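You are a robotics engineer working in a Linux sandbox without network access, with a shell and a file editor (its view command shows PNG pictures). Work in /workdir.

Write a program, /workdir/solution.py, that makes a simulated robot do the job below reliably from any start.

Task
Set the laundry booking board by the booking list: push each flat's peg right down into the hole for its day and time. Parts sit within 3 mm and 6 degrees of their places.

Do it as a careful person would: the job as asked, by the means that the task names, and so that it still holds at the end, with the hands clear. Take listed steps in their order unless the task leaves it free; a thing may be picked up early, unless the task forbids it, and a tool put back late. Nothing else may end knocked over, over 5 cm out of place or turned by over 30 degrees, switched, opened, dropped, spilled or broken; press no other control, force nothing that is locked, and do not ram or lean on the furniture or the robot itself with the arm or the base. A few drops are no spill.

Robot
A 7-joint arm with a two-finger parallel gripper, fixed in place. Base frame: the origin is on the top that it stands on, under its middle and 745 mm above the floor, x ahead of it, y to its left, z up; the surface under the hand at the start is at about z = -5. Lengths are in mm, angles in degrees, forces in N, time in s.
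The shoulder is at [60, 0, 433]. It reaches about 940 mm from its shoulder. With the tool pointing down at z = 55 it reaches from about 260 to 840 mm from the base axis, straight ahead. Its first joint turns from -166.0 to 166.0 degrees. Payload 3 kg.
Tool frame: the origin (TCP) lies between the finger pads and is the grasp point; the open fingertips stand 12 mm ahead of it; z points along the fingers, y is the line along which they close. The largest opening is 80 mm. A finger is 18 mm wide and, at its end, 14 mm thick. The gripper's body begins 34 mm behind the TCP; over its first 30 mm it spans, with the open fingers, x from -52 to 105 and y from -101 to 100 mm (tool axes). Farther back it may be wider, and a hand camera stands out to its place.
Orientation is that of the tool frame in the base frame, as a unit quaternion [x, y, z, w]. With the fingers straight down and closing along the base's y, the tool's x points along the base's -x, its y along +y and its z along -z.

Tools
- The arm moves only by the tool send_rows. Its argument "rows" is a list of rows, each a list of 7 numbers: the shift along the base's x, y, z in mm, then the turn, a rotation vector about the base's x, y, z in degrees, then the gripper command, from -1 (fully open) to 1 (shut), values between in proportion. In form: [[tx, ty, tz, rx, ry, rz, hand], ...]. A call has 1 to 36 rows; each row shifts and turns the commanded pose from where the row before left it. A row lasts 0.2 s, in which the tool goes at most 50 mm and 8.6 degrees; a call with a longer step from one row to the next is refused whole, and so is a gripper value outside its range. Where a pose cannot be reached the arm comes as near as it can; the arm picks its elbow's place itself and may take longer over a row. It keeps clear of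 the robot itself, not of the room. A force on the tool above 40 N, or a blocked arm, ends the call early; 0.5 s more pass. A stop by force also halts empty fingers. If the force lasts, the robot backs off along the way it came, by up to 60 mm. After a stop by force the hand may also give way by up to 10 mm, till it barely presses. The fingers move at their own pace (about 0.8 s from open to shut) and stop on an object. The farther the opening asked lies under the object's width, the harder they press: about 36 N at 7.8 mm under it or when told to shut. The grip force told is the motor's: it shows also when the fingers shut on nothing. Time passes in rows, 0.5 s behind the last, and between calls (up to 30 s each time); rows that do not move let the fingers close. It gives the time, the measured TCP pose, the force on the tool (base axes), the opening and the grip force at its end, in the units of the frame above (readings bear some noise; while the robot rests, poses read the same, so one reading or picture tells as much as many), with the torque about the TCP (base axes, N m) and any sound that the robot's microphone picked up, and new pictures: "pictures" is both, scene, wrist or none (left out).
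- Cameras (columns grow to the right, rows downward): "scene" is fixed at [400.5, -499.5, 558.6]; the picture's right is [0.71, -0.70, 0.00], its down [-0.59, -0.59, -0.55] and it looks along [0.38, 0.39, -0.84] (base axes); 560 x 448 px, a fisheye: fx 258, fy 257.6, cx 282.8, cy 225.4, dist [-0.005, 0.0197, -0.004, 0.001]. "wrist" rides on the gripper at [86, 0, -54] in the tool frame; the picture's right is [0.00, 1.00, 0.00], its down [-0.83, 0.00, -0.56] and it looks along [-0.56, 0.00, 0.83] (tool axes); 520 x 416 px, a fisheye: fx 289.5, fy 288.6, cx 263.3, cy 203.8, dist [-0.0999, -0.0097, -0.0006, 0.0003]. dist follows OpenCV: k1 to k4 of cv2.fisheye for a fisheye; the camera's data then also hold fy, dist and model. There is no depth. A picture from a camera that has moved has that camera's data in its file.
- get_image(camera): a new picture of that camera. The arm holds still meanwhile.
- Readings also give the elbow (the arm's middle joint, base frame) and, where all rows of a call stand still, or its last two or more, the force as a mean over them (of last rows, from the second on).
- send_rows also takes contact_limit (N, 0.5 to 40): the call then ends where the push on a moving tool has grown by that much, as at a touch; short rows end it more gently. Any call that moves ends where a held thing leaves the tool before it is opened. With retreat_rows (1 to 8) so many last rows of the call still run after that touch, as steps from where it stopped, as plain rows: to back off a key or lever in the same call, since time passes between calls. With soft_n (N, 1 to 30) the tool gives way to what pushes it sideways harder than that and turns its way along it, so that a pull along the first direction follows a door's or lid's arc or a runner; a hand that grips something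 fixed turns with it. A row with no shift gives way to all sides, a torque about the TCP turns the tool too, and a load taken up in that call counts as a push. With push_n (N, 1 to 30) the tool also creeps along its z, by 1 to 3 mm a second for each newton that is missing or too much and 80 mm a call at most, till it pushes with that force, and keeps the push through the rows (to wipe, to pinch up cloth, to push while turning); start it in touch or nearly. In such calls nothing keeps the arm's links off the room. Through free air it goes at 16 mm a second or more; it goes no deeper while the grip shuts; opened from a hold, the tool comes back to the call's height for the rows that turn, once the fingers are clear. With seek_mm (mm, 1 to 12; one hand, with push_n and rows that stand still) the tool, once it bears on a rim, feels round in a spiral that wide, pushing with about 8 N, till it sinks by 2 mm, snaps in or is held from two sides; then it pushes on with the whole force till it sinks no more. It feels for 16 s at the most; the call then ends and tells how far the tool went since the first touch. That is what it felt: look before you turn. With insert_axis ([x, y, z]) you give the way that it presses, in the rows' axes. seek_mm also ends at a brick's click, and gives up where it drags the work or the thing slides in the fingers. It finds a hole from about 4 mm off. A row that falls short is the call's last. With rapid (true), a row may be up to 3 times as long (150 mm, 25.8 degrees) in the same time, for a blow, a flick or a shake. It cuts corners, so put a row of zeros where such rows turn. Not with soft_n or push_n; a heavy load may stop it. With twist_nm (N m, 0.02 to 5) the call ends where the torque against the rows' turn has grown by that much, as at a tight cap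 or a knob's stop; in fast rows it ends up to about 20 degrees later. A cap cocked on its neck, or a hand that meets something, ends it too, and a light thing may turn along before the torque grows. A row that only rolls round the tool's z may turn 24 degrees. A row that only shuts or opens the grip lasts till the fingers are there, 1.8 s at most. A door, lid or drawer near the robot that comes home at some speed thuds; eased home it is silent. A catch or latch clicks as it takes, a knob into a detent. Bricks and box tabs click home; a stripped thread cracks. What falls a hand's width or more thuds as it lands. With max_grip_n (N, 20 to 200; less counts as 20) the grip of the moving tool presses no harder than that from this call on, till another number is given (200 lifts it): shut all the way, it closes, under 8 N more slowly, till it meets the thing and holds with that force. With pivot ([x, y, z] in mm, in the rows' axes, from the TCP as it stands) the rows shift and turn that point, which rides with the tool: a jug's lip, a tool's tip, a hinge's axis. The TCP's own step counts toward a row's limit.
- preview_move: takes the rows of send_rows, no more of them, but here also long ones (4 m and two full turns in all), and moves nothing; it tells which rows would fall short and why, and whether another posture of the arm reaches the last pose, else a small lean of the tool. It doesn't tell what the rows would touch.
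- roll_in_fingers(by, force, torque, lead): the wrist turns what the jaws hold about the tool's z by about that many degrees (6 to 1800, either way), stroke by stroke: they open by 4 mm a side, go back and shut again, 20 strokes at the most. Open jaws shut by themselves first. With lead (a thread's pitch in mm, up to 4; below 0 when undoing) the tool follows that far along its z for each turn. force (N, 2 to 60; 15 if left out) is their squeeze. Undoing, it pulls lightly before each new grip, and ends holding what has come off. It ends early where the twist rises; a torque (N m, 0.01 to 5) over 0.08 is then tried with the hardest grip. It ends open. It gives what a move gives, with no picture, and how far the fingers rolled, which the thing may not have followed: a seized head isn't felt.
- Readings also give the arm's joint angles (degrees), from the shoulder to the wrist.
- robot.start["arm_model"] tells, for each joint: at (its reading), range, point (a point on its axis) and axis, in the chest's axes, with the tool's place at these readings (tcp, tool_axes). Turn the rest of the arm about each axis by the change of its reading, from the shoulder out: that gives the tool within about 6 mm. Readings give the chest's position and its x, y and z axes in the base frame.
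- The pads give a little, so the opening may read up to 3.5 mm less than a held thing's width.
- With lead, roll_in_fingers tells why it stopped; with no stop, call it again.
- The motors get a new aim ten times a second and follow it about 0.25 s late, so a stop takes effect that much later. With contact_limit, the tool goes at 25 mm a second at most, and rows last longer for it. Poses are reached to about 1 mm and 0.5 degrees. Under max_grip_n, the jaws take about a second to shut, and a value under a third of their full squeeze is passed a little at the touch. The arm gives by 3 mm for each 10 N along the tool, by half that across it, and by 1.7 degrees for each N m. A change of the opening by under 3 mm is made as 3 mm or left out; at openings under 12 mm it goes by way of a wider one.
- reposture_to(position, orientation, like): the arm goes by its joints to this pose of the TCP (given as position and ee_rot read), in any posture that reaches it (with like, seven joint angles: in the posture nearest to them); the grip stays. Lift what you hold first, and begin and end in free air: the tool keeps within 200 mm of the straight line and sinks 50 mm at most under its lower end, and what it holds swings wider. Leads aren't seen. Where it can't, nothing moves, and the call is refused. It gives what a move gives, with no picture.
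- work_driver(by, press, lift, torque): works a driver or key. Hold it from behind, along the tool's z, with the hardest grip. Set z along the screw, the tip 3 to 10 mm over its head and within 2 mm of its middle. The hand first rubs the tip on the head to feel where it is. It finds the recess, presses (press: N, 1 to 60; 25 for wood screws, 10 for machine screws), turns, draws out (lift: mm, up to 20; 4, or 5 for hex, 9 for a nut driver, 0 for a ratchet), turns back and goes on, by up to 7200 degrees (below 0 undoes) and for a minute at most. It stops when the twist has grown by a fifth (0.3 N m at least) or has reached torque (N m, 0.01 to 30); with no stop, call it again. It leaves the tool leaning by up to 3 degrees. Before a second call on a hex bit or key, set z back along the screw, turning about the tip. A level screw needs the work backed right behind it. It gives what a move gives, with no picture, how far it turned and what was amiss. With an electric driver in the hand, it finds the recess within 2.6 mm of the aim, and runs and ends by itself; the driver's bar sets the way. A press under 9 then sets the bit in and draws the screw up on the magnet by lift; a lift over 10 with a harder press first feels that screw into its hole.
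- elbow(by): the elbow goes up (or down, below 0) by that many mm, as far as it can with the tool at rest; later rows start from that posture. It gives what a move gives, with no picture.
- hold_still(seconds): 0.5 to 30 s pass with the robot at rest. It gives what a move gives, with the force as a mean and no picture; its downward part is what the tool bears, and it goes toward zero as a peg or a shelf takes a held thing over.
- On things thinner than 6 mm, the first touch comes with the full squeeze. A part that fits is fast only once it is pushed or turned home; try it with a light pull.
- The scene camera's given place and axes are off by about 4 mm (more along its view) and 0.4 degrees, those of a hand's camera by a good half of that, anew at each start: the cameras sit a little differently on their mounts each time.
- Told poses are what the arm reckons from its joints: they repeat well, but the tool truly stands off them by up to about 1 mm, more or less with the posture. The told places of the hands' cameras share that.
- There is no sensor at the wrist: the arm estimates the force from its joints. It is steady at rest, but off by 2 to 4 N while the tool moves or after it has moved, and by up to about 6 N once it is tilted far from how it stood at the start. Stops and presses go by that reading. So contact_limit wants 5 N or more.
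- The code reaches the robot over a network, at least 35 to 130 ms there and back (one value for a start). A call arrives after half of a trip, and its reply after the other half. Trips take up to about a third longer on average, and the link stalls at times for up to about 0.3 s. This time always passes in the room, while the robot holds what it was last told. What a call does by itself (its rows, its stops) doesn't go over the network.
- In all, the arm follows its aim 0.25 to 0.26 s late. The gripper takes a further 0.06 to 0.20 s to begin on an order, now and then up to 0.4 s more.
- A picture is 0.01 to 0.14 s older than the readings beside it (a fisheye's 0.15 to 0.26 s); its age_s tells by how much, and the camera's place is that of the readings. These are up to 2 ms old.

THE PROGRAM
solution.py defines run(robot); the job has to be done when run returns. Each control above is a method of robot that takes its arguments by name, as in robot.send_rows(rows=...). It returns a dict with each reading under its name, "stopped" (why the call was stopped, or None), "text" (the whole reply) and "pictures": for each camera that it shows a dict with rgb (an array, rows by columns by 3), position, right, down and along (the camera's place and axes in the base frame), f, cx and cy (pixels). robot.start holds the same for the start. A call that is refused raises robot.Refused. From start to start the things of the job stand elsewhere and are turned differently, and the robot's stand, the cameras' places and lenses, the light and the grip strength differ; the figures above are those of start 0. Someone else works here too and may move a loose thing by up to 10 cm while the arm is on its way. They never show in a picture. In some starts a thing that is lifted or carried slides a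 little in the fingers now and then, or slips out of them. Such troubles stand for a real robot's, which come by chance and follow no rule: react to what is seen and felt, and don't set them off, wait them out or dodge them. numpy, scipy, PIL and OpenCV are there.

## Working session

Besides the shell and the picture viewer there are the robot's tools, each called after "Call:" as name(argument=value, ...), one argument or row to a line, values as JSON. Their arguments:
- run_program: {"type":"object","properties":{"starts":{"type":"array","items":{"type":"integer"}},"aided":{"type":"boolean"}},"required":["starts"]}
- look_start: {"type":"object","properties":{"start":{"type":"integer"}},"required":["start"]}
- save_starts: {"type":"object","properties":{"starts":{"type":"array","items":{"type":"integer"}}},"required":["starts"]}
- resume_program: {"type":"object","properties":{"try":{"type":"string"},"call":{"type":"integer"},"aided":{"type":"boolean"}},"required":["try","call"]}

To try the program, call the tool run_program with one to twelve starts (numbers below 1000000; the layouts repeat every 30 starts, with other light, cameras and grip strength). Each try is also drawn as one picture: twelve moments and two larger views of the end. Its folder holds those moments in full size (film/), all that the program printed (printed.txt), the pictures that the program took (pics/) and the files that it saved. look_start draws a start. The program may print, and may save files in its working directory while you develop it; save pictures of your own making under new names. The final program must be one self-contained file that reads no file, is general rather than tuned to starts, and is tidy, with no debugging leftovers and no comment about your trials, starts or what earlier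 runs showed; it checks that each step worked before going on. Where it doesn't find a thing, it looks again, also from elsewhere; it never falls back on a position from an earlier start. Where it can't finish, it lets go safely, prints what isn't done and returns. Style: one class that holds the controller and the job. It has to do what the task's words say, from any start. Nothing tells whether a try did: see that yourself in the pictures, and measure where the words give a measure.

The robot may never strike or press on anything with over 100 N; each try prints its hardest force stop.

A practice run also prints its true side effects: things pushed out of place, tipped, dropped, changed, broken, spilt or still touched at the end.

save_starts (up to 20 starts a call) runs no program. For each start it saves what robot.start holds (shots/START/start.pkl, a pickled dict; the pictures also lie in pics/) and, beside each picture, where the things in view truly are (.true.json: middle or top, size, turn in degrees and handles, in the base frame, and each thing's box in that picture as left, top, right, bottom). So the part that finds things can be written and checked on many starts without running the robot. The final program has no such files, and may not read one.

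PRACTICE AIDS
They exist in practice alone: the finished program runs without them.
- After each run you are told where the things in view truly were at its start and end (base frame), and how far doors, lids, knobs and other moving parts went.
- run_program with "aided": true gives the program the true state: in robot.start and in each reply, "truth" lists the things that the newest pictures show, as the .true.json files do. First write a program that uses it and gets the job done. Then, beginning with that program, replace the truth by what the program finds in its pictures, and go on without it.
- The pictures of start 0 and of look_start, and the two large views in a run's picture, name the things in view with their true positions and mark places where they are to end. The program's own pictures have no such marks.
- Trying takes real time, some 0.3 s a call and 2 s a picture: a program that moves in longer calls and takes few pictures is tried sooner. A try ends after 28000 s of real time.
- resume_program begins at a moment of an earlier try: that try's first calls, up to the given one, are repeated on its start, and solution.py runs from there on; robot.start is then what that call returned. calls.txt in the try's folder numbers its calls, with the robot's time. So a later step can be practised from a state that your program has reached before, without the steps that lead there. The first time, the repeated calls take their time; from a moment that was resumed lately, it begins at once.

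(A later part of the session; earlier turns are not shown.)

```bash
cd /workdir && cat src/24_things.py src/26_pegs.py src/28_grasps.py src/30_class.py
```

```text
# ---------------------------------------------------------------------------------------------- colours and outlines

def table_colour(view, board):
    image, valid = flatten(view, board, np.arange(-450, 450, 5.0), np.arange(-300, -120, 5.0))
    colours = image[valid]
    tint = np.log(colours + 10) - np.log(colours + 10).mean(1, keepdims=True)
    return np.median(colours[np.abs(tint - np.median(tint, 0)).max(1) < 0.05], 0)


def add_materials(view, grey):
    """Gives a view its colours in units of the table's and, for each material, a map of how likely it is."""
    view.colours = (view.rgb / grey).astype(np.float32)
    red, green, blue = blurred(view.colours, 0.6).transpose(2, 0, 1)
    level = (red + green + blue) / 3 + 0.06
    a, b = (red - green) / 2 ** 0.5 / level, (red + green - 2 * blue) / 6 ** 0.5 / level
    noise, light, likely = 0.012 / level, np.log(level), []
    for hue, drift, saturation, spread, lightness, shading in COLOURS.values():
        lighter = light - lightness
        angle, expected = np.radians(hue + drift * lighter), saturation * np.exp(-0.4 * np.maximum(lighter, -0.8))
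        along, across = spread + noise, 0.02 + 0.025 * expected + noise
        c, s = np.cos(angle), np.sin(angle)
        off = ((a * c + b * s - expected) / along) ** 2 + ((b * c - a * s) / across) ** 2 + (lighter / shading) ** 2
        likely.append((1 + off / 5) ** -4 / (along * across * shading))
    likely = np.array(likely[:WOOD] + [sum(likely[WOOD:])], np.float32)
    likely /= likely.sum(0)
    heads = likely[:len(FLATS)].sum(0)
    vivid = heads - likely[FLATS.index("white")] - likely[FLATS.index("black")]
    pen = cv2.getStructuringElement(cv2.MORPH_ELLIPSE, (7, 7))
    strokes = np.maximum(cv2.morphologyEx(np.log(view.colours.min(2) + 0.2), cv2.MORPH_TOPHAT, pen),
                         cv2.morphologyEx(np.log(view.colours.max(2) + 0.2), cv2.MORPH_BLACKHAT, pen))
    view.materials = [*likely, heads, vivid, np.clip(2 * strokes - 0.2, 0, 1)]
    return view


def box_faces(pose, size):
    """A solid as rows of an outward normal and an offset."""
    normals = np.vstack([pose[:3, :3].T, -pose[:3, :3].T])
    return np.column_stack([normals, normals @ pose[:3, 3] + [size[0] / 2, size[1] / 2, size[2], size[0] / 2, size[1] / 2, 50]])


def list_faces(pose):
    face = list_face(pose)
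    return np.vstack([box_faces(pose, LIST_SIZE + [0, 8, 0]), [*face[:3, 2], face[:3, 2] @ face[:3, 3]]])


def in_sight(view, points, solids):
    """Which points lie in the free part of the picture and behind none of the solids."""
    seen = sample(view.mask, pixels(view, points)) > 0.99
    for faces in solids:
        here = points @ faces[:, :3].T - faces[:, 3] + 0.7
        there = view.pose[:3, 3] @ faces[:, :3].T - faces[:, 3] + 0.7
        crossing = here / (here - there + 1e-9)
        enter, leave = np.where(here > 0, crossing, 0).max(-1), np.where(there > 0, crossing, 1).min(-1)
        seen &= (enter > leave) | ((here > 0) & (there > 0)).any(-1)
    return seen


def trace(view, outline, solids, reach):
    """Seeks the edges near an outline (points, tangents as long as their spacing, outward directions, materials).

    Returns, for the points in sight: the point, its normal in the picture, the edge's offset along that normal,
    how clear the edge is (0 to 1), the length that the point stands for, and the size of a pixel there.
    """
    points, tangents, outward, materials = (part[in_sight(view, outline[0], solids)] for part in outline)
    if not len(points):
        return None
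    ray = points - view.pose[:3, 3]
    normals = np.cross(tangents, unit(ray))
    lengths = np.linalg.norm(normals, axis=1)
    normals = unit(normals) * np.sign((normals * outward).sum(1))[:, None]
    pixel = np.linalg.norm(ray, axis=1) / view.focal[0]
    count = int(np.ceil(2 * reach / pixel.mean())) + 2
    steps = np.arange(-count - 4, count + 5) * 0.5
    start = pixels(view, points)
    spots = start[:, None] + steps[:, None] * (pixels(view, points + pixel[:, None] * normals) - start)[:, None]
    tone, share = np.sqrt(sample(view.colours, spots) + 0.02), np.zeros(spots.shape[:2])
    for material in set(materials):
        share[materials == material] = sample(view.materials[material], spots[materials == material])
    change = tone[:, 6:-2] - tone[:, 2:-6]
    contrast = np.linalg.norm(2.5 * change - 1.5 * change.mean(-1, keepdims=True), axis=-1) / (tone[:, 4:-4].mean(-1) + 0.3)
    crest = (contrast[:, 1:-1] >= contrast[:, :-2]) & (contrast[:, 1:-1] >= contrast[:, 2:])
    fitting = np.minimum(0.2 + 1.2 * np.sqrt(np.abs(share[:, :-8])), 1) * (1 - 0.3 * share[:, 8:])
    plain = np.where(materials == FLATS.index("white"), 0.16, 0.3)[:, None]
    clear = (np.minimum(contrast / plain, 1) * fitting)[:, 1:-1] * crest
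    clear *= np.exp(-0.5 * (steps[5:-5] / (0.5 * count)) ** 2)
    rows, best = np.arange(len(points)), clear.argmax(1)
    before, top, after = (contrast[rows, best + k] for k in range(3))
    offset = steps[best + 5] + np.clip(0.25 * (before - after) / np.minimum(before - 2 * top + after, -1e-9), -0.25, 0.25)
    return points, normals, offset * pixel, clear[rows, best], lengths, pixel


def fit_step(views, outline_from, solids, centre, freedom, reach, moved):
    """The shift and the turn about a centre that bring an outline onto the pictures' edges, and how well it lay.

    Together with the motion made before, each of the six is expected to be about as large as its freedom.
    """
    traces = [trace(view, outline_from(view.pose[:3, 3]), solids, reach) for view in views]
    if not any(traces):
        return np.zeros(6), SimpleNamespace(quality=0.0, length=0.0)
    points, normals, offsets, clear, lengths, pixel = (np.concatenate(part) for part in zip(*filter(None, traces)))
    rows = np.column_stack([normals, np.radians(np.cross(points - centre, normals))]) * freedom
    noise = 0.4 + 0.5 * pixel + 0.2 * reach
    motion = np.zeros(6)
    for _ in range(4):
        weights = clear * lengths / 3 / (noise ** 2 + (offsets - rows @ motion) ** 2)
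        motion = np.linalg.solve((rows.T * weights) @ rows + np.eye(6), rows.T @ (weights * offsets) - moved / (freedom + 1e-9))
    return motion * freedom, SimpleNamespace(quality=clear @ lengths / (lengths.sum() + 1e-9), length=lengths.sum())


# ---------------------------------------------------------------------------------------------- the blocks

def block_outline(pose, eye):
    parts = []
    for axis, side in itertools.product((0, 1), (1, -1)):
        outward, along = side * pose[:3, axis], pose[:3, 1 - axis]
        run = np.arange(6, BLOCK_SIZE[1 - axis] - 4, 6.0) - BLOCK_SIZE[1 - axis] / 2
        foot = pose[:3, 3] + outward * BLOCK_SIZE[axis] / 2
        height = 0 if (eye - foot) @ outward > 0 else BLOCK_SIZE[2]
        parts += [(foot + height * UP + distance * along, 6 * along, outward, WOOD) for distance in run]
    return [np.array(part) for part in zip(*parts)]


def fit_block(views, pose, solids, reaches):
    for reach in reaches:
        motion, match = fit_step(views, lambda eye: block_outline(pose, eye), solids + [box_faces(pose, BLOCK_SIZE)],
                                 pose[:3, 3], np.array([5, 5, 0, 0, 0, 3.0]), reach, np.zeros(6))
        pose = make_pose(pose[:3, 3] + motion[:3], nudge(motion)[:3, :3] @ pose[:3, :3])
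    return pose, match


def block_pattern(x, y):
    edge = np.maximum(np.abs(x) - BLOCK_SIZE[0] / 2, np.abs(y) - BLOCK_SIZE[1] / 2)
    inside, around = edge < 0, (edge > 0) & (edge < 24)
    return np.array([inside / inside.sum() - around / around.sum()])


def overhead(views, plane, xs, ys, solids, materials):
    """Maps of materials on a plane, as means over the pictures, and how much of each cell was seen."""
    points = plane_points(plane, xs, ys)
    total, seen = np.zeros((len(materials),) + points.shape[:2], np.float32), np.zeros(points.shape[:2], np.float32)
    for view in views:
        ray = view.pose[:3, 3] - points
        weight = in_sight(view, points, solids) * unit(ray)[..., 2] ** 2 * 400 / np.maximum(np.linalg.norm(ray, axis=-1), 300)
        spots = pixels(view, points)
        total += weight * np.array([sample(view.materials[material], spots) for material in materials])
        seen += weight
    return total / (seen + 0.02), seen


def spot_blocks(views, board, solids):
    """The poses of the peg blocks that the pictures show."""
    plane, xs, ys = shifted(board, BLOCK_SIZE[2] * UP), np.arange(-680, 680, 4.0), np.arange(-480, 400, 4.0)
    wood, blocks = overhead(views, plane, xs, ys, solids, [WOOD])[0], []
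    for _ in range(4):
        value, pose = best_match(wood, plane, xs, ys, block_pattern, 150, range(0, 180, 4))
        pose = shifted(pose, -BLOCK_SIZE[2] * UP)
        wood[0][box_distance(plane_points(plane, xs, ys).reshape(-1, 3), pose, BLOCK_SIZE).reshape(wood[0].shape) < 10] = 0
        pose, match = fit_block(views, pose, solids, (8, 5, 3, 2, 2))
        if value > 0.3 and match.quality > 0.3:
            blocks.append(pose)
        if value < 0.3 or len(blocks) == 2:
            break
    return blocks


# ---------------------------------------------------------------------------------------------- the pegs

def peg_outline(peg, eye, number):
    """The outline of a peg's head and stem as seen from the eye."""
    axis, height = peg.axis, (eye - peg.place) @ peg.axis
    aside = eye - peg.place - height * axis + 1e-3 * cross_axes(axis)[0]
    u, w, away = unit(aside), np.cross(axis, unit(aside)), np.linalg.norm(aside)
    parts = []
    for radius, low, high, fillet, material in ((HEAD_RADIUS, -HEAD_HALF, HEAD_HALF, 1.2, number),
                                                (STEM_RADIUS, -HEAD_HALF - STEM_LENGTH, -HEAD_HALF, 2.5, BRASS)):
        count = int(2 * radius)
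        angles = (np.arange(count)[:, None] + 0.5) * 2 * np.pi / count
        radial, round_it = np.cos(angles) * u + np.sin(angles) * w, np.cos(angles) * w - np.sin(angles) * u
        facing = away * np.cos(angles[:, 0]) > radius
        for end, way in ((low, -1), (high, 1))[:1 if material == BRASS else 2]:
            edge = facing != (way * (height - end) > 0)
            core = peg.place + (end - way * fillet) * axis + (radius - fillet) * radial[edge]
            normals = unit(np.cross(round_it[edge], core - eye))
            normals *= np.sign((normals * (radial[edge] + way * axis)).sum(1))[:, None]
            parts.append((core + fillet * normals, round_it[edge] * 2 * np.pi * radius / count, normals, np.full(edge.sum(), material)))
        if away > radius:
            run = np.linspace(low + 2, high - 2.5, 6)[:, None]
            for way in (-1, 1):
                normal = radius / away * u + way * np.sqrt(1 - (radius / away) ** 2) * w
                parts.append((peg.place + run * axis + radius * normal, np.tile(axis * (high - low) / 6, (6, 1)),
                              np.tile(normal, (6, 1)), np.full(6, material)))
    outline = [np.concatenate(part) for part in zip(*parts)]
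    toward = outline[0] + np.arange(2, 36, 3.0)[:, None, None] * unit(eye - outline[0])
    free = peg_distance(toward.reshape(-1, 3), peg).reshape(len(toward), -1).min(0) > -1.2
    return [part[free] for part in outline]


def digit_contrast(view, peg, solids):
    """How much lighter (above 0) or darker the print on a peg's top is than its rim; None if it is not in sight."""
    top = peg.place + HEAD_HALF * peg.axis
    points = np.vstack([circle(top, peg.axis, radius, 24) for radius in (11.2, 1.5, 3.5, 5.5, 7.5)])
    if unit(view.pose[:3, 3] - top) @ peg.axis < 0.55 or in_sight(view, points, solids).mean() < 0.9:
        return None
    light = np.log(sample(view.colours, pixels(view, points)).mean(1) + 0.15)
    low, high = np.percentile(light[24:], [6, 94])
    return (high - low) * np.sign(high + low - 2 * np.median(light[:24]))


def fit_peg(views, peg, number, solids, freedom, reaches):
    """A peg brought onto the pictures; it carries how well it lies there and how much of it they bear out."""
    moved = np.zeros(6)
    for reach in reaches:
        motion, match = fit_step(views, lambda eye: peg_outline(peg, eye, number), solids, peg.place, np.array(freedom), reach, moved)
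        peg, moved = make_peg(peg.place + motion[:3], nudge(motion)[:3, :3] @ peg.axis), moved + motion
    digits = [value for value in (digit_contrast(view, peg, solids) for view in views) if value is not None]
    printed = sum(min(50 * abs(value), 35) - 15 for value in digits)
    peg.quality, peg.length, peg.digit = match.quality, match.length, np.mean(digits or [0])
    peg.evidence = ((match.quality - 0.4) * match.length + printed) / max(len(views), 1)
    return peg


def head_shares(views, peg, solids):
    """How well the colour of a peg's head, and of its digit, goes with each flat."""
    radial = circle(np.zeros(3), peg.axis, 1.0, 24)
    points = np.vstack([peg.place + radius * radial + height * peg.axis
                        for radius, height in ((11, HEAD_HALF), (10.5, -HEAD_HALF), (13, -5), (13, 0), (13, 5))])
    normals = np.vstack([0 * radial + peg.axis, 0 * radial - peg.axis, radial, radial, radial])
    total = np.full(len(FLATS), 1e-6)
    for view in views:
        toward = unit(view.pose[:3, 3] - points)
        stem = np.min([peg_distance(points + run * toward, peg) for run in (6, 12, 18, 24)], 0) < 1.5
        weight = np.maximum((toward * normals).sum(1) - 0.35, 0) * in_sight(view, points, solids) * ~stem
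        spots = pixels(view, points)
        shares = np.array([sample(layer, spots) for layer in view.materials[:len(FLATS)]])
        total += shares / (shares.sum(0) + 0.03) @ weight / np.linalg.norm(view.pose[:3, 3] - peg.place)
    total *= np.where(peg.digit * np.array([-1 if flat in DARK_DIGITS else 1 for flat in FLATS]) < -0.3, 0.3, 1)
    return total / total.sum()


def views_of(views, place, most=4):
    """The pictures that show a place best."""
    showing = [view for view in views if sample(view.mask, pixels(view, place[None]))[0] > 0.99]
    return sorted(showing, key=lambda view: np.linalg.norm(view.pose[:3, 3] - place) / unit(view.pose[:3, 3] - place)[2])[:most]


def blob_kernel(inner, outer, step):
    radius = np.hypot(*np.meshgrid(*[np.arange(-10, 11) * step] * 2))
    disc, around = radius < inner, (radius > outer) & (radius < outer + 7)
    return (disc / disc.sum() - around / around.sum()).astype(np.float32)


def peg_marks(views, plane, xs, ys, solids, grounds):
    """Places that look like a head or a stem, best first: (score, point of the ground, a lying head's offset)."""
    step, points = xs[1] - xs[0], plane_points(plane, xs, ys)
    heads, stems = np.zeros((2,) + grounds.shape, np.float32)
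    for height, where in ((15, grounds == 0), (29, grounds == 0), (42, grounds >= 0), (51, grounds > 0), (73, grounds > 0)):
        (vivid, strokes, brass), _ = overhead(views, shifted(plane, height * UP), xs, ys, solids, [VIVID, STROKES, BRASS])
        colour, digit, metal = (np.maximum(cv2.filter2D(layer, -1, blob_kernel(inner, outer, step)), 0) * where
                                for layer, inner, outer in ((vivid, 12, 17), (strokes, 8, 15), (brass, 7, 14)))
        heads, stems = np.maximum(heads, 0.7 * colour + 1.5 * digit), np.maximum(stems, 1.3 * metal)
    marks = []
    for score, offset in ((heads, 0), (stems, HEAD_HALF + STEM_LENGTH / 2)):
        score = score * np.where(grounds == BOARD_SIZE[2], 0.6, 1).astype(np.float32)
        crests = (score == cv2.dilate(score, np.ones((9, 9), np.uint8))) & (score > 0.12)
        marks += [(value, point + ground * UP, offset) for value, point, ground in zip(score[crests], points[crests], grounds[crests])]
    return sorted(marks, key=lambda mark: -mark[0])


def freedom_of(peg):
    return STANDING if abs(peg.axis[2]) > 0.9999 else LYING if abs(peg.axis[2]) < 1e-6 else LOOSE


def overlap(peg, other):
    return peg_distance(peg.place - np.outer([-5, 5, 15, 26], peg.axis), other).min() < 4


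# ---------------------------------------------------------------------------------------------- grasps

def is_square(load):
    """Whether a held peg lies flat against the pads."""
    return abs(load.axis[1]) < 0.05


def hang_of(load):
    """The tool's tilt at which a held peg is upright."""
    return np.degrees(np.arctan2(load.axis[0], -load.axis[2])) if abs(load.axis[1]) < 0.98 else -90.0


def rest_pose(load, yaw, lean):
    """The tool's pose that sets a held peg on the origin, leaning that far from the upright."""
    axes = tool_axes(yaw, hang_of(load) + lean)
    lowest = (peg_points(load, 36) @ axes[2]).min()
    return make_pose(-lowest * UP - axes @ load.place * [1, 1, 0], axes)


def ways_down(load, opening):
    """How a held peg can be set on flat ground, best first; each further grasp that it will need costs 100."""
    leans = [(side * (90 + off), 200 + abs(off)) for side in (1, -1) for off in (0, 5, 10, -5, -10)]
    ways, hand = [], hand_points(opening)
    for lean, cost in leans + ([(0, 100), (180, 300)] if is_square(load) else []):
        pose = rest_pose(load, 0, lean)
        gap = (hand @ pose[2, :3]).min() + pose[2, 3]
        if gap > 1.5:
            ways.append(SimpleNamespace(lean=lean, cost=cost + 30 / gap))
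    return sorted(ways, key=lambda way: way.cost)


def fits_hole(load):
    return is_square(load) and abs(hang_of(load)) < 22 and -4 < load.place[2] < 14


def grip_pose(peg, yaw, tilt, along, off):
    """The tool's pose that far along a peg's axis from the middle of its head, and drawn back off the axis."""
    axes = tool_axes(yaw, tilt)
    back = axes[:, 2] @ peg.axis * peg.axis - axes[:, 2]
    return make_pose(peg.place + along * peg.axis + off * unit(back) * (np.linalg.norm(back) > 0.05), axes)


def square_grasps(peg):
    """The grasps with the pads flat on a peg's head or stem; their cost tells how much is left to do after them."""
    head, stem, all_round = 2 * HEAD_RADIUS, 2 * STEM_RADIUS, range(0, 360, 15)
    if peg.axis[2] > 0.97:
        kinds = [(head, all_round, (0, 12, -12, 20, -20, 28, 36, 50), (5, 9), (0,))]
    elif peg.axis[2] < -0.97:
        kinds = [(stem, all_round, (0, 15, 30, 45), (-27, -32), (0,)), (stem, all_round, (56, 62), (-28,), (4, 6)),
                 (head, all_round, (-34, 52), (-9,), (3,))]
    else:
        sides = bearing(peg.axis) + np.array([0, 180])
        kinds = [(head, sides, (0, 12, -12, 25, -25, -32, -36, 38, 47, 51, 55), (0, 4, -4), (0, 4, 6, 8)),
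                 (stem, sides, (0, 12, -12, 25), (-23, -28), (4, 7))]
    grasps = []
    for width, yaws, *choices in kinds:
        for tilt, along, off in itertools.product(*choices):
            for k, yaw in enumerate(yaws):
                grip = grip_pose(peg, yaw, tilt, along, off)
                load = carried(np.linalg.inv(grip), peg)
                if k == 0 or len(yaws) == 2:
                    costs = [0.6 * abs(hang_of(load))] if fits_hole(load) else [way.cost for way in ways_down(load, width + 12)]
                if costs and peg_distance(finger_points(width + 5), load).min() > 1.5:
                    off_middle = along - (2 if width == head else -23)
                    grasps.append(SimpleNamespace(grip=grip, load=load, width=width, cost=costs[0] + 0.15 * (off ** 2 + off_middle ** 2)))
    return grasps


def skew_grasps(peg):
    """Grasps of a lying peg by its ends or its rims, which serve to lift it out of a tight place."""
    heights = np.linspace(-HEAD_HALF - STEM_LENGTH, HEAD_HALF, 43)
    radii = np.where(heights >= -HEAD_HALF, HEAD_RADIUS, STEM_RADIUS)[:, None]
    side, grasps = np.cross(UP, peg.axis), []
    middle = peg.place + heights[:, None] * peg.axis
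    contour = np.vstack([middle + radii * side, middle - radii * side]
                        + [middle[k] + np.linspace(-1, 1, 15)[:, None] * radii[k] * side for k in (0, -1)])
    for turn, tilt, along in itertools.product(np.arange(0, 360, 7.5), (0, 14, -14, 25), (0, -4, -8, -11, -15)):
        grip = grip_pose(peg, bearing(peg.axis) + turn, tilt, along, 0)
        grip[2, 3] += 6
        x, y, _ = to_local(grip, contour).T
        x, y = x[np.abs(x) < 8], y[np.abs(x) < 8]
        width, one, other = np.ptp(y), x[y > y.max() - 1.5], x[y < y.min() + 1.5]
        slant = max(one.min() - other.max(), other.min() - one.max(), 0) / width
        if turn % 180 and slant < 0.35:
            grip = shifted(grip, grip[:3, 1] * (y.max() + y.min()) / 2)
            cost = 235 + 60 * slant + 0.2 * abs(tilt) + 1.5 * max(abs(one.mean()), abs(other.mean())) + 0.6 * abs(along + 5)
            grasps.append(SimpleNamespace(grip=grip, load=carried(np.linalg.inv(grip), peg), width=width, cost=cost))
    return grasps


class BookingJob:
    """The robot's controller, what it knows of the table, and the job."""

    def __init__(self, robot):
        self.robot, self.state = robot, robot.start
        self.random = np.random.default_rng(0)
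        self.fingers = -1.0
        self.load = None            # the peg in the fingers, in the tool's frame
        self.grasp = None           # how and where it was taken
        self.in_doubt = True        # whether something on the table is not where it was thought to be
        self.mount = np.linalg.inv(self.pose) @ camera_pose(self.state["pictures"]["wrist"])  # the hand camera on the tool
        self.grey = None
        self.table_z = -2.5
        self.unknown = LIST_SIZE[2] + 10  # the height up to which things may stand that are not known yet
        self.board = self.list = self.map = self.off_table = None
        self.blocks, self.pegs, self.holes, self.views = [], {}, {}, []
        self.surveys = 0
        self.failures = dict.fromkeys(FLATS, 0)
```

```bash
cd /workdir && cat src/40_motion.py
```

```text
    # ------------------------------------------------------------------------------------------ what is in the way

    @property
    def boxes(self):
        return ([] if self.board is None else [(self.board, BOARD_SIZE)]) + [(block, BLOCK_SIZE) for block in self.blocks]

    @property
    def solids(self):
        return [box_faces(pose, size) for pose, size in self.boxes] + ([] if self.list is None else [list_faces(self.list)])

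    def distances(self, points, ignore=()):
        """How far each point is from the table and from everything known on it."""
        gap = np.minimum(points[:, 2] - self.table_z - self.unknown, stand_distance(points))
        if self.list is not None:
            gap = np.minimum(gap, list_distance(points, self.list))
        low = np.flatnonzero(points[:, 2] < self.table_z + 150)
        for pose, size in self.boxes:
            gap[low] = np.minimum(gap[low], box_distance(points[low], pose, size))
        for flat, peg in self.pegs.items():
            if flat not in ignore:
                near = low[np.abs(points[low, :2] - peg.place[:2]).max(1) < 110]
                gap[near] = np.minimum(gap[near], peg_distance(points[near], peg))
        return gap

    def beyond_table(self, points):
        """How far points lie outside (above 0) or inside the part of the table that has been seen."""
        if self.map is None:
            return np.zeros(len(points))
        x, y, _ = to_local(self.map, points).T
        step = MAP_X[1] - MAP_X[0]
        return self.off_table[np.clip((y - MAP_Y[0]) / step + 0.5, 0, len(MAP_Y) - 1).astype(int),
                              np.clip((x - MAP_X[0]) / step + 0.5, 0, len(MAP_X) - 1).astype(int)]

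    def unseen_distance(self, points):
        """The distance to the space beyond the work table, where there may be things that were not looked at."""
        return np.maximum(points[:, 2] - self.table_z - 300, 130 - self.beyond_table(points))

    def ground(self, points):
        """The height over the table of what a peg would rest on at each point; below 0 where none can be."""
        points = points * [1, 1, 0] + self.table_z * UP
        height = sum(size[2] * (box_distance(points, pose, size) < 0) for pose, size in self.boxes)
        barred = (list_distance(points, self.list) < 0) | (stand_distance(points + 88 * UP) < 0) | (self.beyond_table(points) > 30)
        return np.where(barred, -1, height)

    def hand_gap(self, poses, opening, load=None, part=slice(None)):
        """The hand's least distance from anything at each pose and opening, a peg in its fingers included."""
        poses, shut = np.reshape(poses, (-1, 4, 4)), hand_points(0)[part]
        shape = shut + np.reshape(opening, (-1, 1, 1)) * (hand_points(1)[part] - shut)
        if load is not None:
            shape = np.vstack([shape[0], peg_points(load)])
        points = (shape @ poses[:, :3, :3].transpose(0, 2, 1) + poses[:, None, :3, 3]).reshape(-1, 3)
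        return np.minimum(self.distances(points), self.unseen_distance(points)).reshape(len(poses), -1).min(1)

    def arm_gap(self, joints):
        links = link_poses(joints)
        frames = links[:, ARM_BALLS[:, 0].astype(int)]
        centres = (frames[..., :3, :3] @ ARM_BALLS[:, 1:4, None])[..., 0] + frames[..., :3, 3]
        gap = self.distances(centres.reshape(-1, 3)).reshape(len(links), -1)
        wrist = centres[:, -WRIST_BALLS:]
        unseen = self.unseen_distance(wrist.reshape(-1, 3)).reshape(len(links), -1)
        upper_arm = unit(links[:, 2, :3, 3] - SHOULDER)[:, None]
        along = np.clip(((wrist - SHOULDER) * upper_arm).sum(-1, keepdims=True), 0, 316)
        own = np.linalg.norm(wrist - SHOULDER - along * upper_arm, axis=-1) - 62
        gap[:, -WRIST_BALLS:] = np.minimum.reduce([gap[:, -WRIST_BALLS:], unseen, own])
        return (gap - ARM_BALLS[:, 4]).min(1)

    # ------------------------------------------------------------------------------------------ planning moves

    def best_posture(self, pose, descent=0.0):
        """The easiest posture at a pose from which the tool can go straight down that far: (cost, joints)."""
        options = postures_for(pose)
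        if not len(options):
            return None
        room = np.minimum(options - JOINT_RANGE[:, 0], JOINT_RANGE[:, 1] - options).min(1)
        gap = self.arm_gap(options)
        elbow = link_poses(options)[:, 3, 2, 3]
        travel = np.abs(options - self.joints)
        cost = (0.06 * travel.max(1) + 0.02 * travel.sum(1) + 0.10 * np.abs(options[:, 2]) + 0.03 * np.abs(options[:, 4])
                + 0.08 * (elbow.max() - elbow) + 0.6 * np.maximum(15 - room, 0) + 0.3 * np.maximum(35 - gap, 0))
        order = [i for i in np.argsort(cost) if gap[i] > ARM_MARGIN]
        for i in order[:24:3]:
            if self.can_descend(options[i], pose, descent):
                return cost[i], options[i]
        return None

    def can_descend(self, joints, pose, descent):
        steps = int(np.ceil(descent / 20))
        for k in range(steps):
            after = nearest_posture(shifted(pose, -UP * descent * (k + 1) / steps), joints)
            if after is None or np.abs(after - joints).max() > 14:
                return False
            joints = after
        room = np.minimum(joints - JOINT_RANGE[:, 0], JOINT_RANGE[:, 1] - joints).min()
        return room > 2 and self.arm_gap(joints)[0] > ARM_MARGIN

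    def ranked(self, options, most=40):
        """Of options with a cost, a pose and a descent, those that the arm reaches, with their joints, best first."""
        found = []
        for option in sorted(options, key=lambda o: o.cost):
            if len(found) >= most or (len(found) > 2 and option.cost > min(o.cost for o in found)):
                break
            posture = self.best_posture(option.pose, option.descent)
            if posture is not None:
                found.append(SimpleNamespace(**{**vars(option), "cost": option.cost + posture[0], "joints": posture[1]}))
        return sorted(found, key=lambda o: o.cost)

    def posture_gap(self, joints):
        poses = link_poses(joints)[:, -1]
        return np.minimum(self.hand_gap(poses, self.opening, self.load), self.arm_gap(joints))

    def way_is_free(self, start, end, margins):
        """Whether the joints can go straight between two postures; the margin may be smaller at the ends."""
        coarse = link_poses(np.linspace(start, end, 9))[:, -1, :3, 3]
        length = np.linalg.norm(np.diff(coarse, axis=0), axis=1).sum() + 2 * np.abs(end - start)[4:].max()
        count = int(length / 12) + 3
        run = np.linspace(0, length, count)
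        needed = np.minimum.reduce([np.full(count, WAY_MARGIN), margins[0] - 1 + 0.1 * run, margins[1] - 1 + 0.1 * run[::-1]])
        joints = np.linspace(start, end, count)
        return all((self.posture_gap(joints[k::4]) >= needed[k::4]).all() for k in range(min(4, count)))

    def raised(self, joints, by):
        """A posture with the tool that much higher, drawn in toward the shoulder as far as it has to be."""
        pose = tool_pose(joints)
        inward = unit((SHOULDER - pose[:3, 3]) * [1, 1, 0])
        for pull in (0, 30, -40, 70, 130):
            after = nearest_posture(shifted(pose, by * UP + pull * inward), joints)
            if after is not None and np.abs(after - joints).max() < 25 + 0.25 * by:
                return after
        return None

    def route(self, goal):
        """Postures that lead to the goal clear of everything and as low as may be, or None."""
        start = self.joints
        lifts = (0, 35, 90, 180, 300)
        ups = [[joints if by == 0 else self.raised(joints, by) for by in lifts] for joints in (start, goal)]
        gaps, checked = {}, {}

        def gap(joints):
            if joints.tobytes() not in gaps:
                gaps[joints.tobytes()] = self.posture_gap(joints)[0]
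            return gaps[joints.tobytes()]

        def free(a, b):
            key = a.tobytes() + b.tobytes()
            if key not in checked:
                ends = [min(gap(j), WAY_MARGIN) if j is start or j is goal else WAY_MARGIN for j in (a, b)]
                checked[key] = a is b or self.way_is_free(a, b, ends)
            return checked[key]

        def detours(a, b, count):
            """Postures about half way: first on the tool's straight line, then drawn at random."""
            middle = (a + b) / 2
            line = (tool_pose(a)[:3, 3] + tool_pose(b)[:3, 3]) / 2
            outward = unit((line - SHOULDER) * [1, 1, 0])
            for by in (0 * UP, 40 * UP, 100 * outward, 120 * UP):
                yield nearest_posture(make_pose(line + by, tool_pose(middle)[:3, :3]), middle)
            for _ in range(count):
                yield np.clip(middle + self.random.normal(0, 22, 7) - [0, 20, 0, 0, 0, 0, 0],
                              JOINT_RANGE[:, 0] + 5, JOINT_RANGE[:, 1] - 5)

        pairs = sorted(itertools.product(range(len(lifts)), repeat=2), key=lambda p: (max(p), sum(p)))
        for count in (0, 12):
            for i, k in pairs:
                a, b = ups[0][i], ups[1][k]
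                if a is None or b is None or not free(start, a) or not free(b, goal):
                    continue
                ends = ([a] if i else []), ([b] if k else []) + [goal]
                if free(a, b):
                    return ends[0] + ends[1]
                for via in detours(a, b, count) if i == k or count else ():
                    if via is not None and gap(via) > WAY_MARGIN and free(a, via) and free(via, b):
                        return ends[0] + [via] + ends[1]
        return None

    # ------------------------------------------------------------------------------------------ moving

    @property
    def pose(self):
        return make_pose(self.state["position"], Rotation.from_quat(self.state["ee_rot"]).as_matrix())

    @property
    def joints(self):
        return np.array(self.state["joint angles"], float)

    @property
    def opening(self):
        return float(self.state["width"])

    def swing_to(self, goal):
        """Goes straight by the joints, in legs too short for the arm to take a way of its own."""
        start = self.joints
        for joints in np.linspace(start, goal, int(np.abs(goal - start).max() / JOINT_LEG) + 2)[1:]:
            pose = tool_pose(joints)
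            try:
                self.state = self.robot.reposture_to(position=pose[:3, 3].tolist(), like=joints.tolist(),
                                                     orientation=Rotation.from_matrix(pose[:3, :3]).as_quat().tolist())
            except self.robot.Refused:
                return False
            if self.hindered() or np.linalg.norm(self.pose[:3, 3] - pose[:3, 3]) > 6:
                return False
        return True

    def hindered(self):
        """Whether the last move was stopped, or brought a link against something, which may have shifted it."""
        leant = "leant on" in self.state["text"]
        self.in_doubt |= leant
        return leant or bool(self.state["stopped"])

    def go_to_best(self, options):
        """Goes to the first of the ranked options to which there is a way, and returns it."""
        for option in options[:5]:
            load = self.load
            way = self.route(option.joints)
            if way is not None and all(self.swing_to(joints) for joints in way):
                return option
            if load is not None and not self.holds_something():
                break
        return None

    def glide(self, legs, **options):
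        """Takes the tool along straight legs, each a pose and a speed. Returns whether it got there unhindered."""
        rows, start = [], self.pose
        for pose, speed in legs:
            shift = pose[:3, 3] - start[:3, 3]
            turn = Rotation.from_matrix(pose[:3, :3] @ start[:3, :3].T).as_rotvec(degrees=True)
            count = int(max(np.ceil(np.linalg.norm(shift) / (0.2 * speed)), np.ceil(np.linalg.norm(turn) / 5), 1))
            rows += [[float(v) for v in (*shift / count, *turn / count, self.fingers)]] * count
            start = pose
        for first in range(0, len(rows), 36):
            self.state = self.robot.send_rows(rows=rows[first:first + 36], **options)
            if self.hindered():
                return False
        return np.linalg.norm(self.pose[:3, 3] - start[:3, 3]) < 3

    def rise(self, by=HOVER):
        return self.glide([(shifted(self.pose, min(by, 12) * UP), 30), (shifted(self.pose, by * UP), 110)])

    def set_opening(self, opening):
        self.fingers = float(np.clip(1 - opening / 40.0, -1, 1))
        self.state = self.robot.send_rows(rows=[[0, 0, 0, 0, 0, 0, self.fingers]])

    def holds_something(self):
        return self.state["grip_force"] > 5 and self.opening > 9

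    def look_at(self, target, distance, tilt=CAMERA_DOWN_TILT, yaw=None, weight=0.25):
        """Pictures a point from about that far, as near to the tilt and the yaw asked as the arm gets."""
        options = []
        for turn, swing, extra in itertools.product(range(0, 360, 20), (0, -15, 15, -30, 30, 45), (0, 70, 160)):
            axes = tool_axes(turn + (yaw or 0), tilt + swing)
            pose = make_pose(target - axes @ (CAMERA_AT + (distance + extra) * CAMERA_RAY), axes)
            cost = 0.5 * abs(swing) + 0.2 * extra + (0 if yaw is None else weight * abs(wrapped(turn)))
            options.append(SimpleNamespace(pose=pose, cost=cost, descent=0.0))
        gaps = self.hand_gap([o.pose for o in options], self.opening, self.load)
        if self.go_to_best(self.ranked([o for o, gap in zip(options, gaps) if gap > 2 * WAY_MARGIN])) is None:
            return None
        return self.picture()
```

```bash
cd /workdir && cat src/50_see.py; cat dev_tail.py; cat ed.py
```

```text
    # ------------------------------------------------------------------------------------------ seeing

    def picture(self):
        picture = self.robot.get_image(camera="wrist")["pictures"]["wrist"]
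        view = make_view(picture, self.pose, self.opening, self.mount)
        return view if self.grey is None else add_materials(view, self.grey)

    def look_over(self, spots, distance):
        """Pictures of points of the table, given in the board's frame."""
        views = (self.look_at(to_world(self.board, [x, y, 0]), distance) for x, y in spots)
        return [view for view in views if view is not None]

    def find_board(self, views=()):
        """Finds the board roughly, looking about until a picture from above bears it out."""
        guesses = sorted((spot_board(view, self.table_z) for view in views), key=lambda guess: -guess[0])
        targets = [pose[:3, 3] for _, pose in guesses] or [self.board[:3, 3]]
        targets += [480 * heading(angle) for angle in (0, 50, 100, -50, -100)]
        for target in targets:
            for _ in range(3):
                view = self.look_at(target * [1, 1, 0] + (self.table_z + BOARD_SIZE[2]) * UP, 430)
                value, pose = (0, None) if view is None else spot_board(view, self.table_z)
                if value < 0.3:
                    break
                above, target = np.linalg.norm((pose[:3, 3] - target)[:2]) < 120, pose[:3, 3]
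                board, _, count = fit_board([view], pose, self.mount, 12)
                if above and count + len(self.seated()) >= 18 and count >= 8:
                    self.board = board
                    return view
        raise RuntimeError("the board was not found")

    def find_list(self):
        """Finds the list, and returns the picture that shows it."""
        face_on = bearing(self.board[:3, 0]) - 90
        for x, distance, tilt in ((0, 390, -15), (0, 470, 0), (120, 400, -15), (-120, 400, -15)):
            view = self.look_at(to_world(self.board, [x, 225, 130]), distance, tilt, face_on, weight=1)
            pose = None if view is None else spot_list(view, self.board)
            if pose is not None:
                self.list = pose
                return view
        raise RuntimeError("the list was not found")

    def calibrate(self, views):
        """Measures the board, the table's height and the camera's seat on the holes. Returns the close pictures."""
        yaw, close = bearing(self.board[:3, 0]), []
        for distance in (220, 260):
            for tilt, turn in ((0, -90), (45, 90), (0, 90), (45, -90)):
                close.append(self.look_at(to_world(self.board, [20, -15, BOARD_SIZE[2]]), distance, tilt, yaw + turn))
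            close = [view for view in close if view is not None]
            for reach in (12, 6, 3):
                self.board, self.mount, count = fit_board(views + close, self.board, self.mount, reach, whole=True)
                for view in views + close:
                    view.pose = view.tool @ self.mount
            self.list[2, 3] = self.table_z = self.board[2, 3]
            if count > 70:
                return close
        raise RuntimeError("the board's holes could not be measured")

    def read_list(self, view, board_views):
        """Reads each flat's day and time, as the board's headings that its words look like."""
        total, yaw = np.zeros((len(FLATS), len(DAYS) + len(TIMES))), bearing(self.board[:3, 0])
        for x, distance in ((-90, 300), (90, 300), (0, 350), (0, 260), (None, None)):
            shapes, pose = headings(board_views, self.board), None if view is None else fit_list(view, self.list)
            if shapes is not None and pose is not None:
                self.list = pose
                total += list_matches(view, pose, shapes)
                days, times = total[:, :len(DAYS)], total[:, len(DAYS):]
                holes = days.argmax(1) * len(TIMES) + times.argmax(1)
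                lead = min(np.diff(np.sort(part, 1)[:, -2:]).min() for part in (days, times))
                if lead > 0.1 and min(days.max(1).min(), times.max(1).min()) > 0.6 and len(set(holes)) == len(FLATS):
                    self.holes = dict(zip(FLATS, holes))
                    return
            if x is not None:
                again = self.look_at(to_world(self.board, [x - 40, 20, BOARD_SIZE[2]]), distance - 60)
                board_views = board_views + ([] if again is None else [again])
                view = self.look_at(to_world(list_face(self.list), [x, 135, 0]), distance, -15, yaw - 90, weight=1)
        raise RuntimeError("the list could not be read")

    def map_table(self, views):
        """Maps the table near the job's things, as the distance to its edge."""
        points, step = plane_points(self.board, MAP_X, MAP_Y).reshape(-1, 3), MAP_X[1] - MAP_X[0]
        maps, _ = overhead(views, self.board, MAP_X, MAP_Y, self.solids, [TABLE, FLATS.index("white")])
        near = np.min([box_distance(points, pose, size) for pose, size in self.boxes + [(self.list, LIST_SIZE)]], 0)
        near = near.reshape(maps[0].shape)
        table = np.uint8(((maps.sum(0) > 0.5) & (near < 330)) | (near < 40))
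        table = cv2.morphologyEx(table, cv2.MORPH_CLOSE, cv2.getStructuringElement(cv2.MORPH_ELLIPSE, (17, 17)))
        parts = cv2.connectedComponents(table)[1]
        table = np.uint8(parts == parts.flat[near.argmin()])
        self.map = self.board
        self.off_table = step * (cv2.distanceTransform(1 - table, cv2.DIST_L2, 5) - cv2.distanceTransform(table, cv2.DIST_L2, 5))

    def hole_at(self, place):
        """The number of the board's hole over which a place lies, or None."""
        offsets = np.linalg.norm((to_world(self.board, HOLES) - place)[:, :2], axis=1)
        return offsets.argmin() if offsets.min() < 8 else None

    def peg_in_hole(self, views, hole, number):
        """A peg that is right down in a hole of the board; that the hole does not show speaks for it."""
        peg = make_peg(to_world(self.board, HOLES[hole] + HEAD_HALF * UP), UP)
        peg = fit_peg(views, peg, number, self.solids, IN_HOLE, (2, 1.5))
        shown = sum(hole in spot_holes(view, self.board, 3)[0] for view in views)
        peg.evidence += -40 if shown > 0.4 * len(views) else 20
        return peg

    def refit(self, views, peg, number, reaches):
        """A peg that rests as it is known to, brought onto the pictures."""
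        hole = self.hole_at(peg.place)
        if hole is not None and peg.axis[2] > 0.99 and peg.place[2] < self.table_z + BOARD_SIZE[2] + 2 * HEAD_HALF:
            return self.peg_in_hole(views, hole, number)
        return fit_peg(views, peg, number, self.solids, freedom_of(peg), reaches)

    def resting_peg(self, views, spot, offset, number):
        """The best of the ways in which a peg may rest at a spot, a lying one's head that far off it."""
        solids, ground, hole = self.solids, max(self.ground(spot[None])[0], 0), self.hole_at(spot)
        foot = spot * [1, 1, 0] + (self.table_z + ground) * UP

        def best(pegs, freedom, reaches):
            pegs = [fit_peg(views, peg, number, solids, freedom, reaches) for peg in pegs]
            for peg in pegs:
                sunk = -self.distances(peg_points(peg)[:24], FLATS).min()
                peg.evidence -= 5 * max(sunk - 2, 0)
            return max(pegs, key=lambda peg: peg.evidence)

        ways = [(HEAD_HALF + STEM_LENGTH, UP), (HEAD_HALF, -UP)] + ([(HEAD_HALF, UP)] if ground == BLOCK_SIZE[2] else [])
        standing = best([make_peg(foot + height * UP, axis) for height, axis in ways], STANDING, (6, 4, 2, 2))
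        lying = best([make_peg(foot + HEAD_RADIUS * UP + offset * heading(yaw), heading(yaw))
                      for yaw in range(0, 360, 30)], LYING, (5, 3))
        pegs = [standing, best([lying], LYING, (3, 2, 2))] + ([] if hole is None else [self.peg_in_hole(views, hole, number)])
        found = max(pegs, key=lambda peg: peg.evidence)
        if len(views) < 2 or found.evidence > 50:
            return found
        leaning = best([make_peg(foot + 25 * UP + (0.8 * offset - 5) * heading(yaw), UP + 1.2 * heading(yaw))
                        for yaw in range(0, 360, 45)], LOOSE, (6, 3))
        loose = best([leaning, found], LOOSE, (3, 2, 2, 2))
        tilted = min(angle_between(loose.axis, UP), angle_between(loose.axis, -UP), abs(angle_between(loose.axis, UP) - 90)) > 12
        return loose if tilted and loose.evidence > found.evidence + 7 else found

    def find_pegs(self, views):
        """Finds the pegs in the pictures, and tells them apart by their colours."""
        xs, ys, solids = np.arange(MAP_X[0], MAP_X[-1], 2.5)[60:-60], np.arange(MAP_Y[0], MAP_Y[-1], 2.5)[80:-80], self.solids
        grounds = self.ground(plane_points(self.board, xs, ys).reshape(-1, 3)).reshape(len(ys), len(xs))
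        pool = [self.refit(views_of(views, peg.place), peg, FLATS.index(flat), (3, 2, 2)) for flat, peg in self.pegs.items()]
        tries = 0
        for _, spot, offset in peg_marks(views, self.board, xs, ys, solids, grounds):
            sure = [peg for peg in pool if peg.evidence > 38]
            if tries >= 30 or sum(not any(overlap(peg, other) for other in sure[:k]) for k, peg in enumerate(sure)) >= len(FLATS):
                break
            if not any(peg_distance(spot + np.outer([10, 20, 30], UP), peg).min() < 4 for peg in sure):
                pool.append(self.resting_peg(views_of(views, spot + 20 * UP), spot, offset, ANY_HEAD))
                tries += 1
        distinct = []
        for peg in sorted(pool, key=lambda peg: -peg.evidence):
            if peg.evidence > 8 and not any(overlap(peg, other) for other in distinct):
                distinct.append(peg)
        worth = np.array([min(peg.evidence, 45) + 12 * np.log(head_shares(views_of(views, peg.place), peg, solids) + 0.01)
                          for peg in distinct]).reshape(-1, len(FLATS))
        self.pegs = {}
        for row, number in zip(*linear_sum_assignment(np.maximum(worth, 0), maximize=True)):
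            if worth[row, number] > 10:
                peg, showing = distinct[row], views_of(views, distinct[row].place)
                self.pegs[FLATS[number]] = max(self.refit(showing, peg, number, (3, 2, 2)),
                                               self.resting_peg(showing, peg.place, 0, number), key=lambda peg: peg.evidence)

    def survey(self, thorough=False):
        """Looks over the table, from other places each time, and finds everything on it anew."""
        spots = np.array(SURVEY + (FAR_SURVEY if thorough else []), float)
        if self.surveys:
            spots += self.random.uniform(-45, 45, spots.shape)
        self.surveys += 1
        if to_local(self.board, self.pose[:3, 3])[0] > 0:
            spots = spots * [-1, 1]
        self.views = self.look_over(spots, 320 if thorough else 370) + self.look_over([(30, -20)], 370)
        board, _, count = fit_board(views_of(self.views, self.board[:3, 3]), self.board, self.mount, 5)
        if count < 14 or np.abs(to_local(board, to_world(self.board, HOLES)) - HOLES).max() > 2:
            seated = self.seated()
            self.views += [self.find_board()] + self.look_over([(-40, -20), (100, -20)], 260)
            for reach in (6, 3):
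                self.board = fit_board(self.views[-3:], self.board, self.mount, reach)[0]
            self.pegs.update({flat: make_peg(self.seat(flat), UP) for flat in seated})
        if sum(len(spot_discs(view, self.list, 4)[0]) for view in self.views) < 10:
            self.find_list()
        self.blocks = spot_blocks(self.views, self.board, self.solids[:1] + self.solids[-1:])
        self.unknown = 0.0
        self.map_table(self.views)
        self.find_pegs(self.views)

    def confirm(self, flat, view):
        """Finds a peg again in a close picture, at or near its known place; one that is not there is forgotten."""
        number, known = FLATS.index(flat), self.pegs.pop(flat)
        views = [view] + (views_of(self.views, known.place, 3) if freedom_of(known) == LOOSE else [])
        peg = self.refit(views, known, number, (5, 3, 2, 1.5))
        if peg.quality < 0.62:
            peg = max(peg, self.resting_peg(views, known.place, 0, number),
                      key=lambda peg: peg.evidence - 8 * (peg.axis @ known.axis < 0.9))
        shares = head_shares([view], peg, self.solids)
        if peg.evidence < 10 or shares[number] < 0.2 * shares.max():
            self.in_doubt = True
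            return False
        self.pegs[flat] = peg
        return True

    def check_load(self, flat, freedom):
        """Measures how the peg sits in the fingers. Returns the picture with the peg blanked out; None if it is gone."""
        if not self.holds_something():
            self.load, self.in_doubt = None, True
            return None
        view, load, number = self.picture(), self.load, FLATS.index(flat)
        own = SimpleNamespace(**{**vars(view), "pose": self.mount, "mask": np.ones_like(view.mask)})
        best = fit_peg([own], load, number, [], freedom, (2.5, 1.5, 1, 1))
        end_on = abs(unit(load.place - self.mount[:3, 3]) @ load.axis) > 0.9
        if not end_on and (best.quality < 0.5 or abs(best.place[0] - load.place[0]) > 2.5):
            best.evidence += 4 if best.quality < 0.5 else -4
            for turn, dx, dz in itertools.product((0, -18, 18), (0, -5, 5), (0, -5, 5)):
                guess = make_peg(load.place + [dx, 0, dz], Rotation.from_euler("y", turn, degrees=True).apply(load.axis))
                peg = fit_peg([own], guess, number, [], SLIPPED, (4, 3, 2, 1.2, 1, 1))
                best = peg if peg.quality > 0.55 and peg.evidence > best.evidence + 1 else best
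        if best.quality > 0.4 and is_square(load):
            self.load = best
        hull = cv2.convexHull(np.int32(pixels(own, peg_points(self.load))))
        view.mask = cv2.erode(cv2.fillConvexPoly(view.mask, hull, 0), np.ones((5, 5), np.uint8))
        return view



# ---- development logging
import pickle, time, traceback
np.set_printoptions(precision=1, suppress=True, linewidth=200)
LOG = []; LINES = []; _print = print
def note(*a): LINES.append(' '.join(map(str, a)))
def _brief(v):
    if isinstance(v, SimpleNamespace):
        if hasattr(v, 'rgb'): return 'view'
        if hasattr(v, 'axis'): return f"peg{v.place}{np.round(v.axis * 100).astype(int)}" + (f" q{v.quality:.2f} e{v.evidence:.0f} l{v.length:.0f}" if hasattr(v, 'quality') else '')
        return '{' + ' '.join(f"{k}={x:.1f}" for k, x in vars(v).items() if isinstance(x, (int, float, np.floating, np.integer))) + (f" tilt={np.degrees(np.arcsin(v.pose[2, 0])):.0f}" if hasattr(v, 'pose') else '') + '}'
    if isinstance(v, list): return f"[{len(v)}: {_brief(v[0]) if v else ''}]"
    return str(v)
DEPTH = [0]; STACK = []
def _wrap(name, after=None, quiet=False):
    f = getattr(BookingJob, name)
    def g(self, *a, **k):
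        STACK.append(name + (':' + a[0] if a and isinstance(a[0], str) else ''))
        t = time.process_time()
        try: r = f(self, *a, **k)
        finally: tag = STACK.pop()
        if not quiet: note(' ' * len(STACK) + f"{self.state.get('time_s', 0):.0f}s p{len(LOG)} {tag} -> {_brief(r)}", after(self, r, *a) if after else '', f"cpu{time.process_time() - t:.0f}")
        return r
    setattr(BookingJob, name, g)
def _pegs(self, r, *a):
    return ''.join(f"\n      {f} {_brief(p)} board{to_local(self.board, p.place)}" for f, p in self.pegs.items()) + f"\n      missing {[f for f in FLATS if f not in self.pegs]} blocks {[to_local(self.board, b[:3, 3]) for b in self.blocks]}"
for n in ('find_board', 'find_list', 'read_list', 'pick', 'bring_home'): _wrap(n)
for n in ('set_down', 'insert'): _wrap(n, quiet=True)
_wrap('push_home', lambda s, r: f'depth {s.depth():.1f}')
_gb = BookingJob.go_to_best
def _go(self, options):
    r = _gb(self, options)
    if r is None or hasattr(r, 'grip'): note(' ' * len(STACK) + 'go', len(options), _brief(r), f'hang {hang_of(r.load):.0f}' if hasattr(r, 'load') else '')
    return r
BookingJob.go_to_best = _go
_wrap('let_go', quiet=True)
_wrap('calibrate', lambda s, r, *a: f"z {s.table_z:.1f} mount {s.mount[:3, 3]}")
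_wrap('survey', _pegs)
_wrap('confirm', lambda s, r, f, v: _brief(s.pegs.get(f)))
_check = BookingJob.check_load
def _check_load(self, flat, freedom):
    b = self.load; r = _check(self, flat, freedom); h = hang_of; l = self.load
    note(' ' * len(STACK) + f"p{len(LOG)} load {b.place} {h(b):.1f} -> " + ('LOST' if l is None else f"{l.place} {h(l):.1f} q{getattr(l, 'quality', 0):.2f}") + f" w{self.opening:.1f}")
    return r
BookingJob.check_load = _check_load
_picture = BookingJob.picture
def _pic(self):
    v = _picture(self)
    LOG.append(dict(tag='/'.join(STACK[-2:]), pic=LAST['pictures']['wrist'], truth=LAST.get('truth'), pose=self.pose, q=self.joints, width=self.opening, mount=self.mount, grey=self.grey, load=self.load,
                    board=self.board, list=self.list, blocks=list(self.blocks), pegs=dict(self.pegs)))
    return v
BookingJob.picture = _pic
LAST = {}
CALLS = []; EVENTS = []
class _Robot:
    def __init__(self, robot):
        self._r = robot; self.start = robot.start; self.Refused = robot.Refused; self.q = robot.start['joint angles']; self.where = {}
    def __getattr__(self, name):
        def call(**k):
            try: o = getattr(self._r, name)(**k)
            except self.Refused as e:
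                CALLS.append((name, k, self.q, None)); EVENTS.append('refused'); note('  REFUSED', len(CALLS), name, np.array(self.q), np.array(k.get('like', 0)), e); raise
            if name == 'get_image':
                LAST.clear(); LAST.update(o); return o
            CALLS.append((name, k, self.q, o['joint angles'], o['position'], o['ft_force'], o['width'], o['time_s'], '/'.join(STACK[-2:]), time.process_time()))
            if o.get('stopped') or o.get('sound'): note(' ' * len(STACK) + '  !', len(CALLS), name, {a: b for a, b in k.items() if a in ('push_n', 'seek_mm', 'contact_limit')}, str(o.get('stopped'))[:60], o.get('sound') or '', np.array(o['position']), np.array(o['ft_force']), o['width'])
            if 'leant' in o['text']: note('  LEANT', len(CALLS), name, [l for l in o['text'].split('\n') if 'leant' in l], np.array(self.q), np.array(o['joint angles']), sorted(o)); EVENTS.append('leant')
            if o.get('sound'): EVENTS.append(str(o['sound'])[:30])
            if o.get('stopped') and not {'contact_limit', 'seek_mm'} & set(k): EVENTS.append(name[:4] + ':' + o['stopped'][:30])
            if 'like' in k and np.linalg.norm(np.diff(link_poses(np.array([k['like'], o['joint angles']]))[:, 3, :3, 3], axis=0)) > 45 and not o.get('stopped'): note('  OTHER POSTURE', len(CALLS), np.array(k['like']), np.array(o['joint angles']))
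            if 'truth' in self.start and WATCH[0] <= len(LOG) <= WATCH[1]:
                for t in self._r.get_image(camera='scene')['truth']:
                    n, c = t['name'], np.array(t['centre'] + [t['yaw']])
                    if not n.endswith('peg') and np.abs(c - self.where.get(n, c)).max() > 0: note('  MOVED', n, self.where[n], c, len(CALLS), name, np.array(self.q), np.array(o['joint angles']))
                    self.where[n] = c
            self.q = o['joint angles']
            return o
        return call
WATCH = (-1, -1)
def run(robot):
    job = BookingJob(_Robot(robot))
    try: job.run()
    except Exception: print(traceback.format_exc())
    print('cpu', time.process_time(), 'pictures', len(LOG), 'failures', {f: n for f, n in job.failures.items() if n}, 'surveys', job.surveys, 'events', {e: EVENTS.count(e) for e in EVENTS})
    pickle.dump(LOG, open('log.pkl', 'wb')); pickle.dump(CALLS, open('calls.pkl', 'wb'))

    open('log.txt', 'w').write('\n'.join(LINES) + '\n')
def sub(path,a,b):
    path=path if '/' in path or path.endswith('.py') else [p for p in __import__('glob').glob('src/*.py') if path in p][0]
    s=open(path).read(); assert s.count(a)==1,(path,a,s.count(a)); open(path,'w').write(s.replace(a,b))
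def between(path,a,b,new):
    path=path if '/' in path or path.endswith('.py') else [p for p in __import__('glob').glob('src/*.py') if path in p][0]
    s=open(path).read(); i=s.index(a); k=s.index(b,i) if b else len(s); open(path,'w').write(s[:i]+new+s[k:])
```

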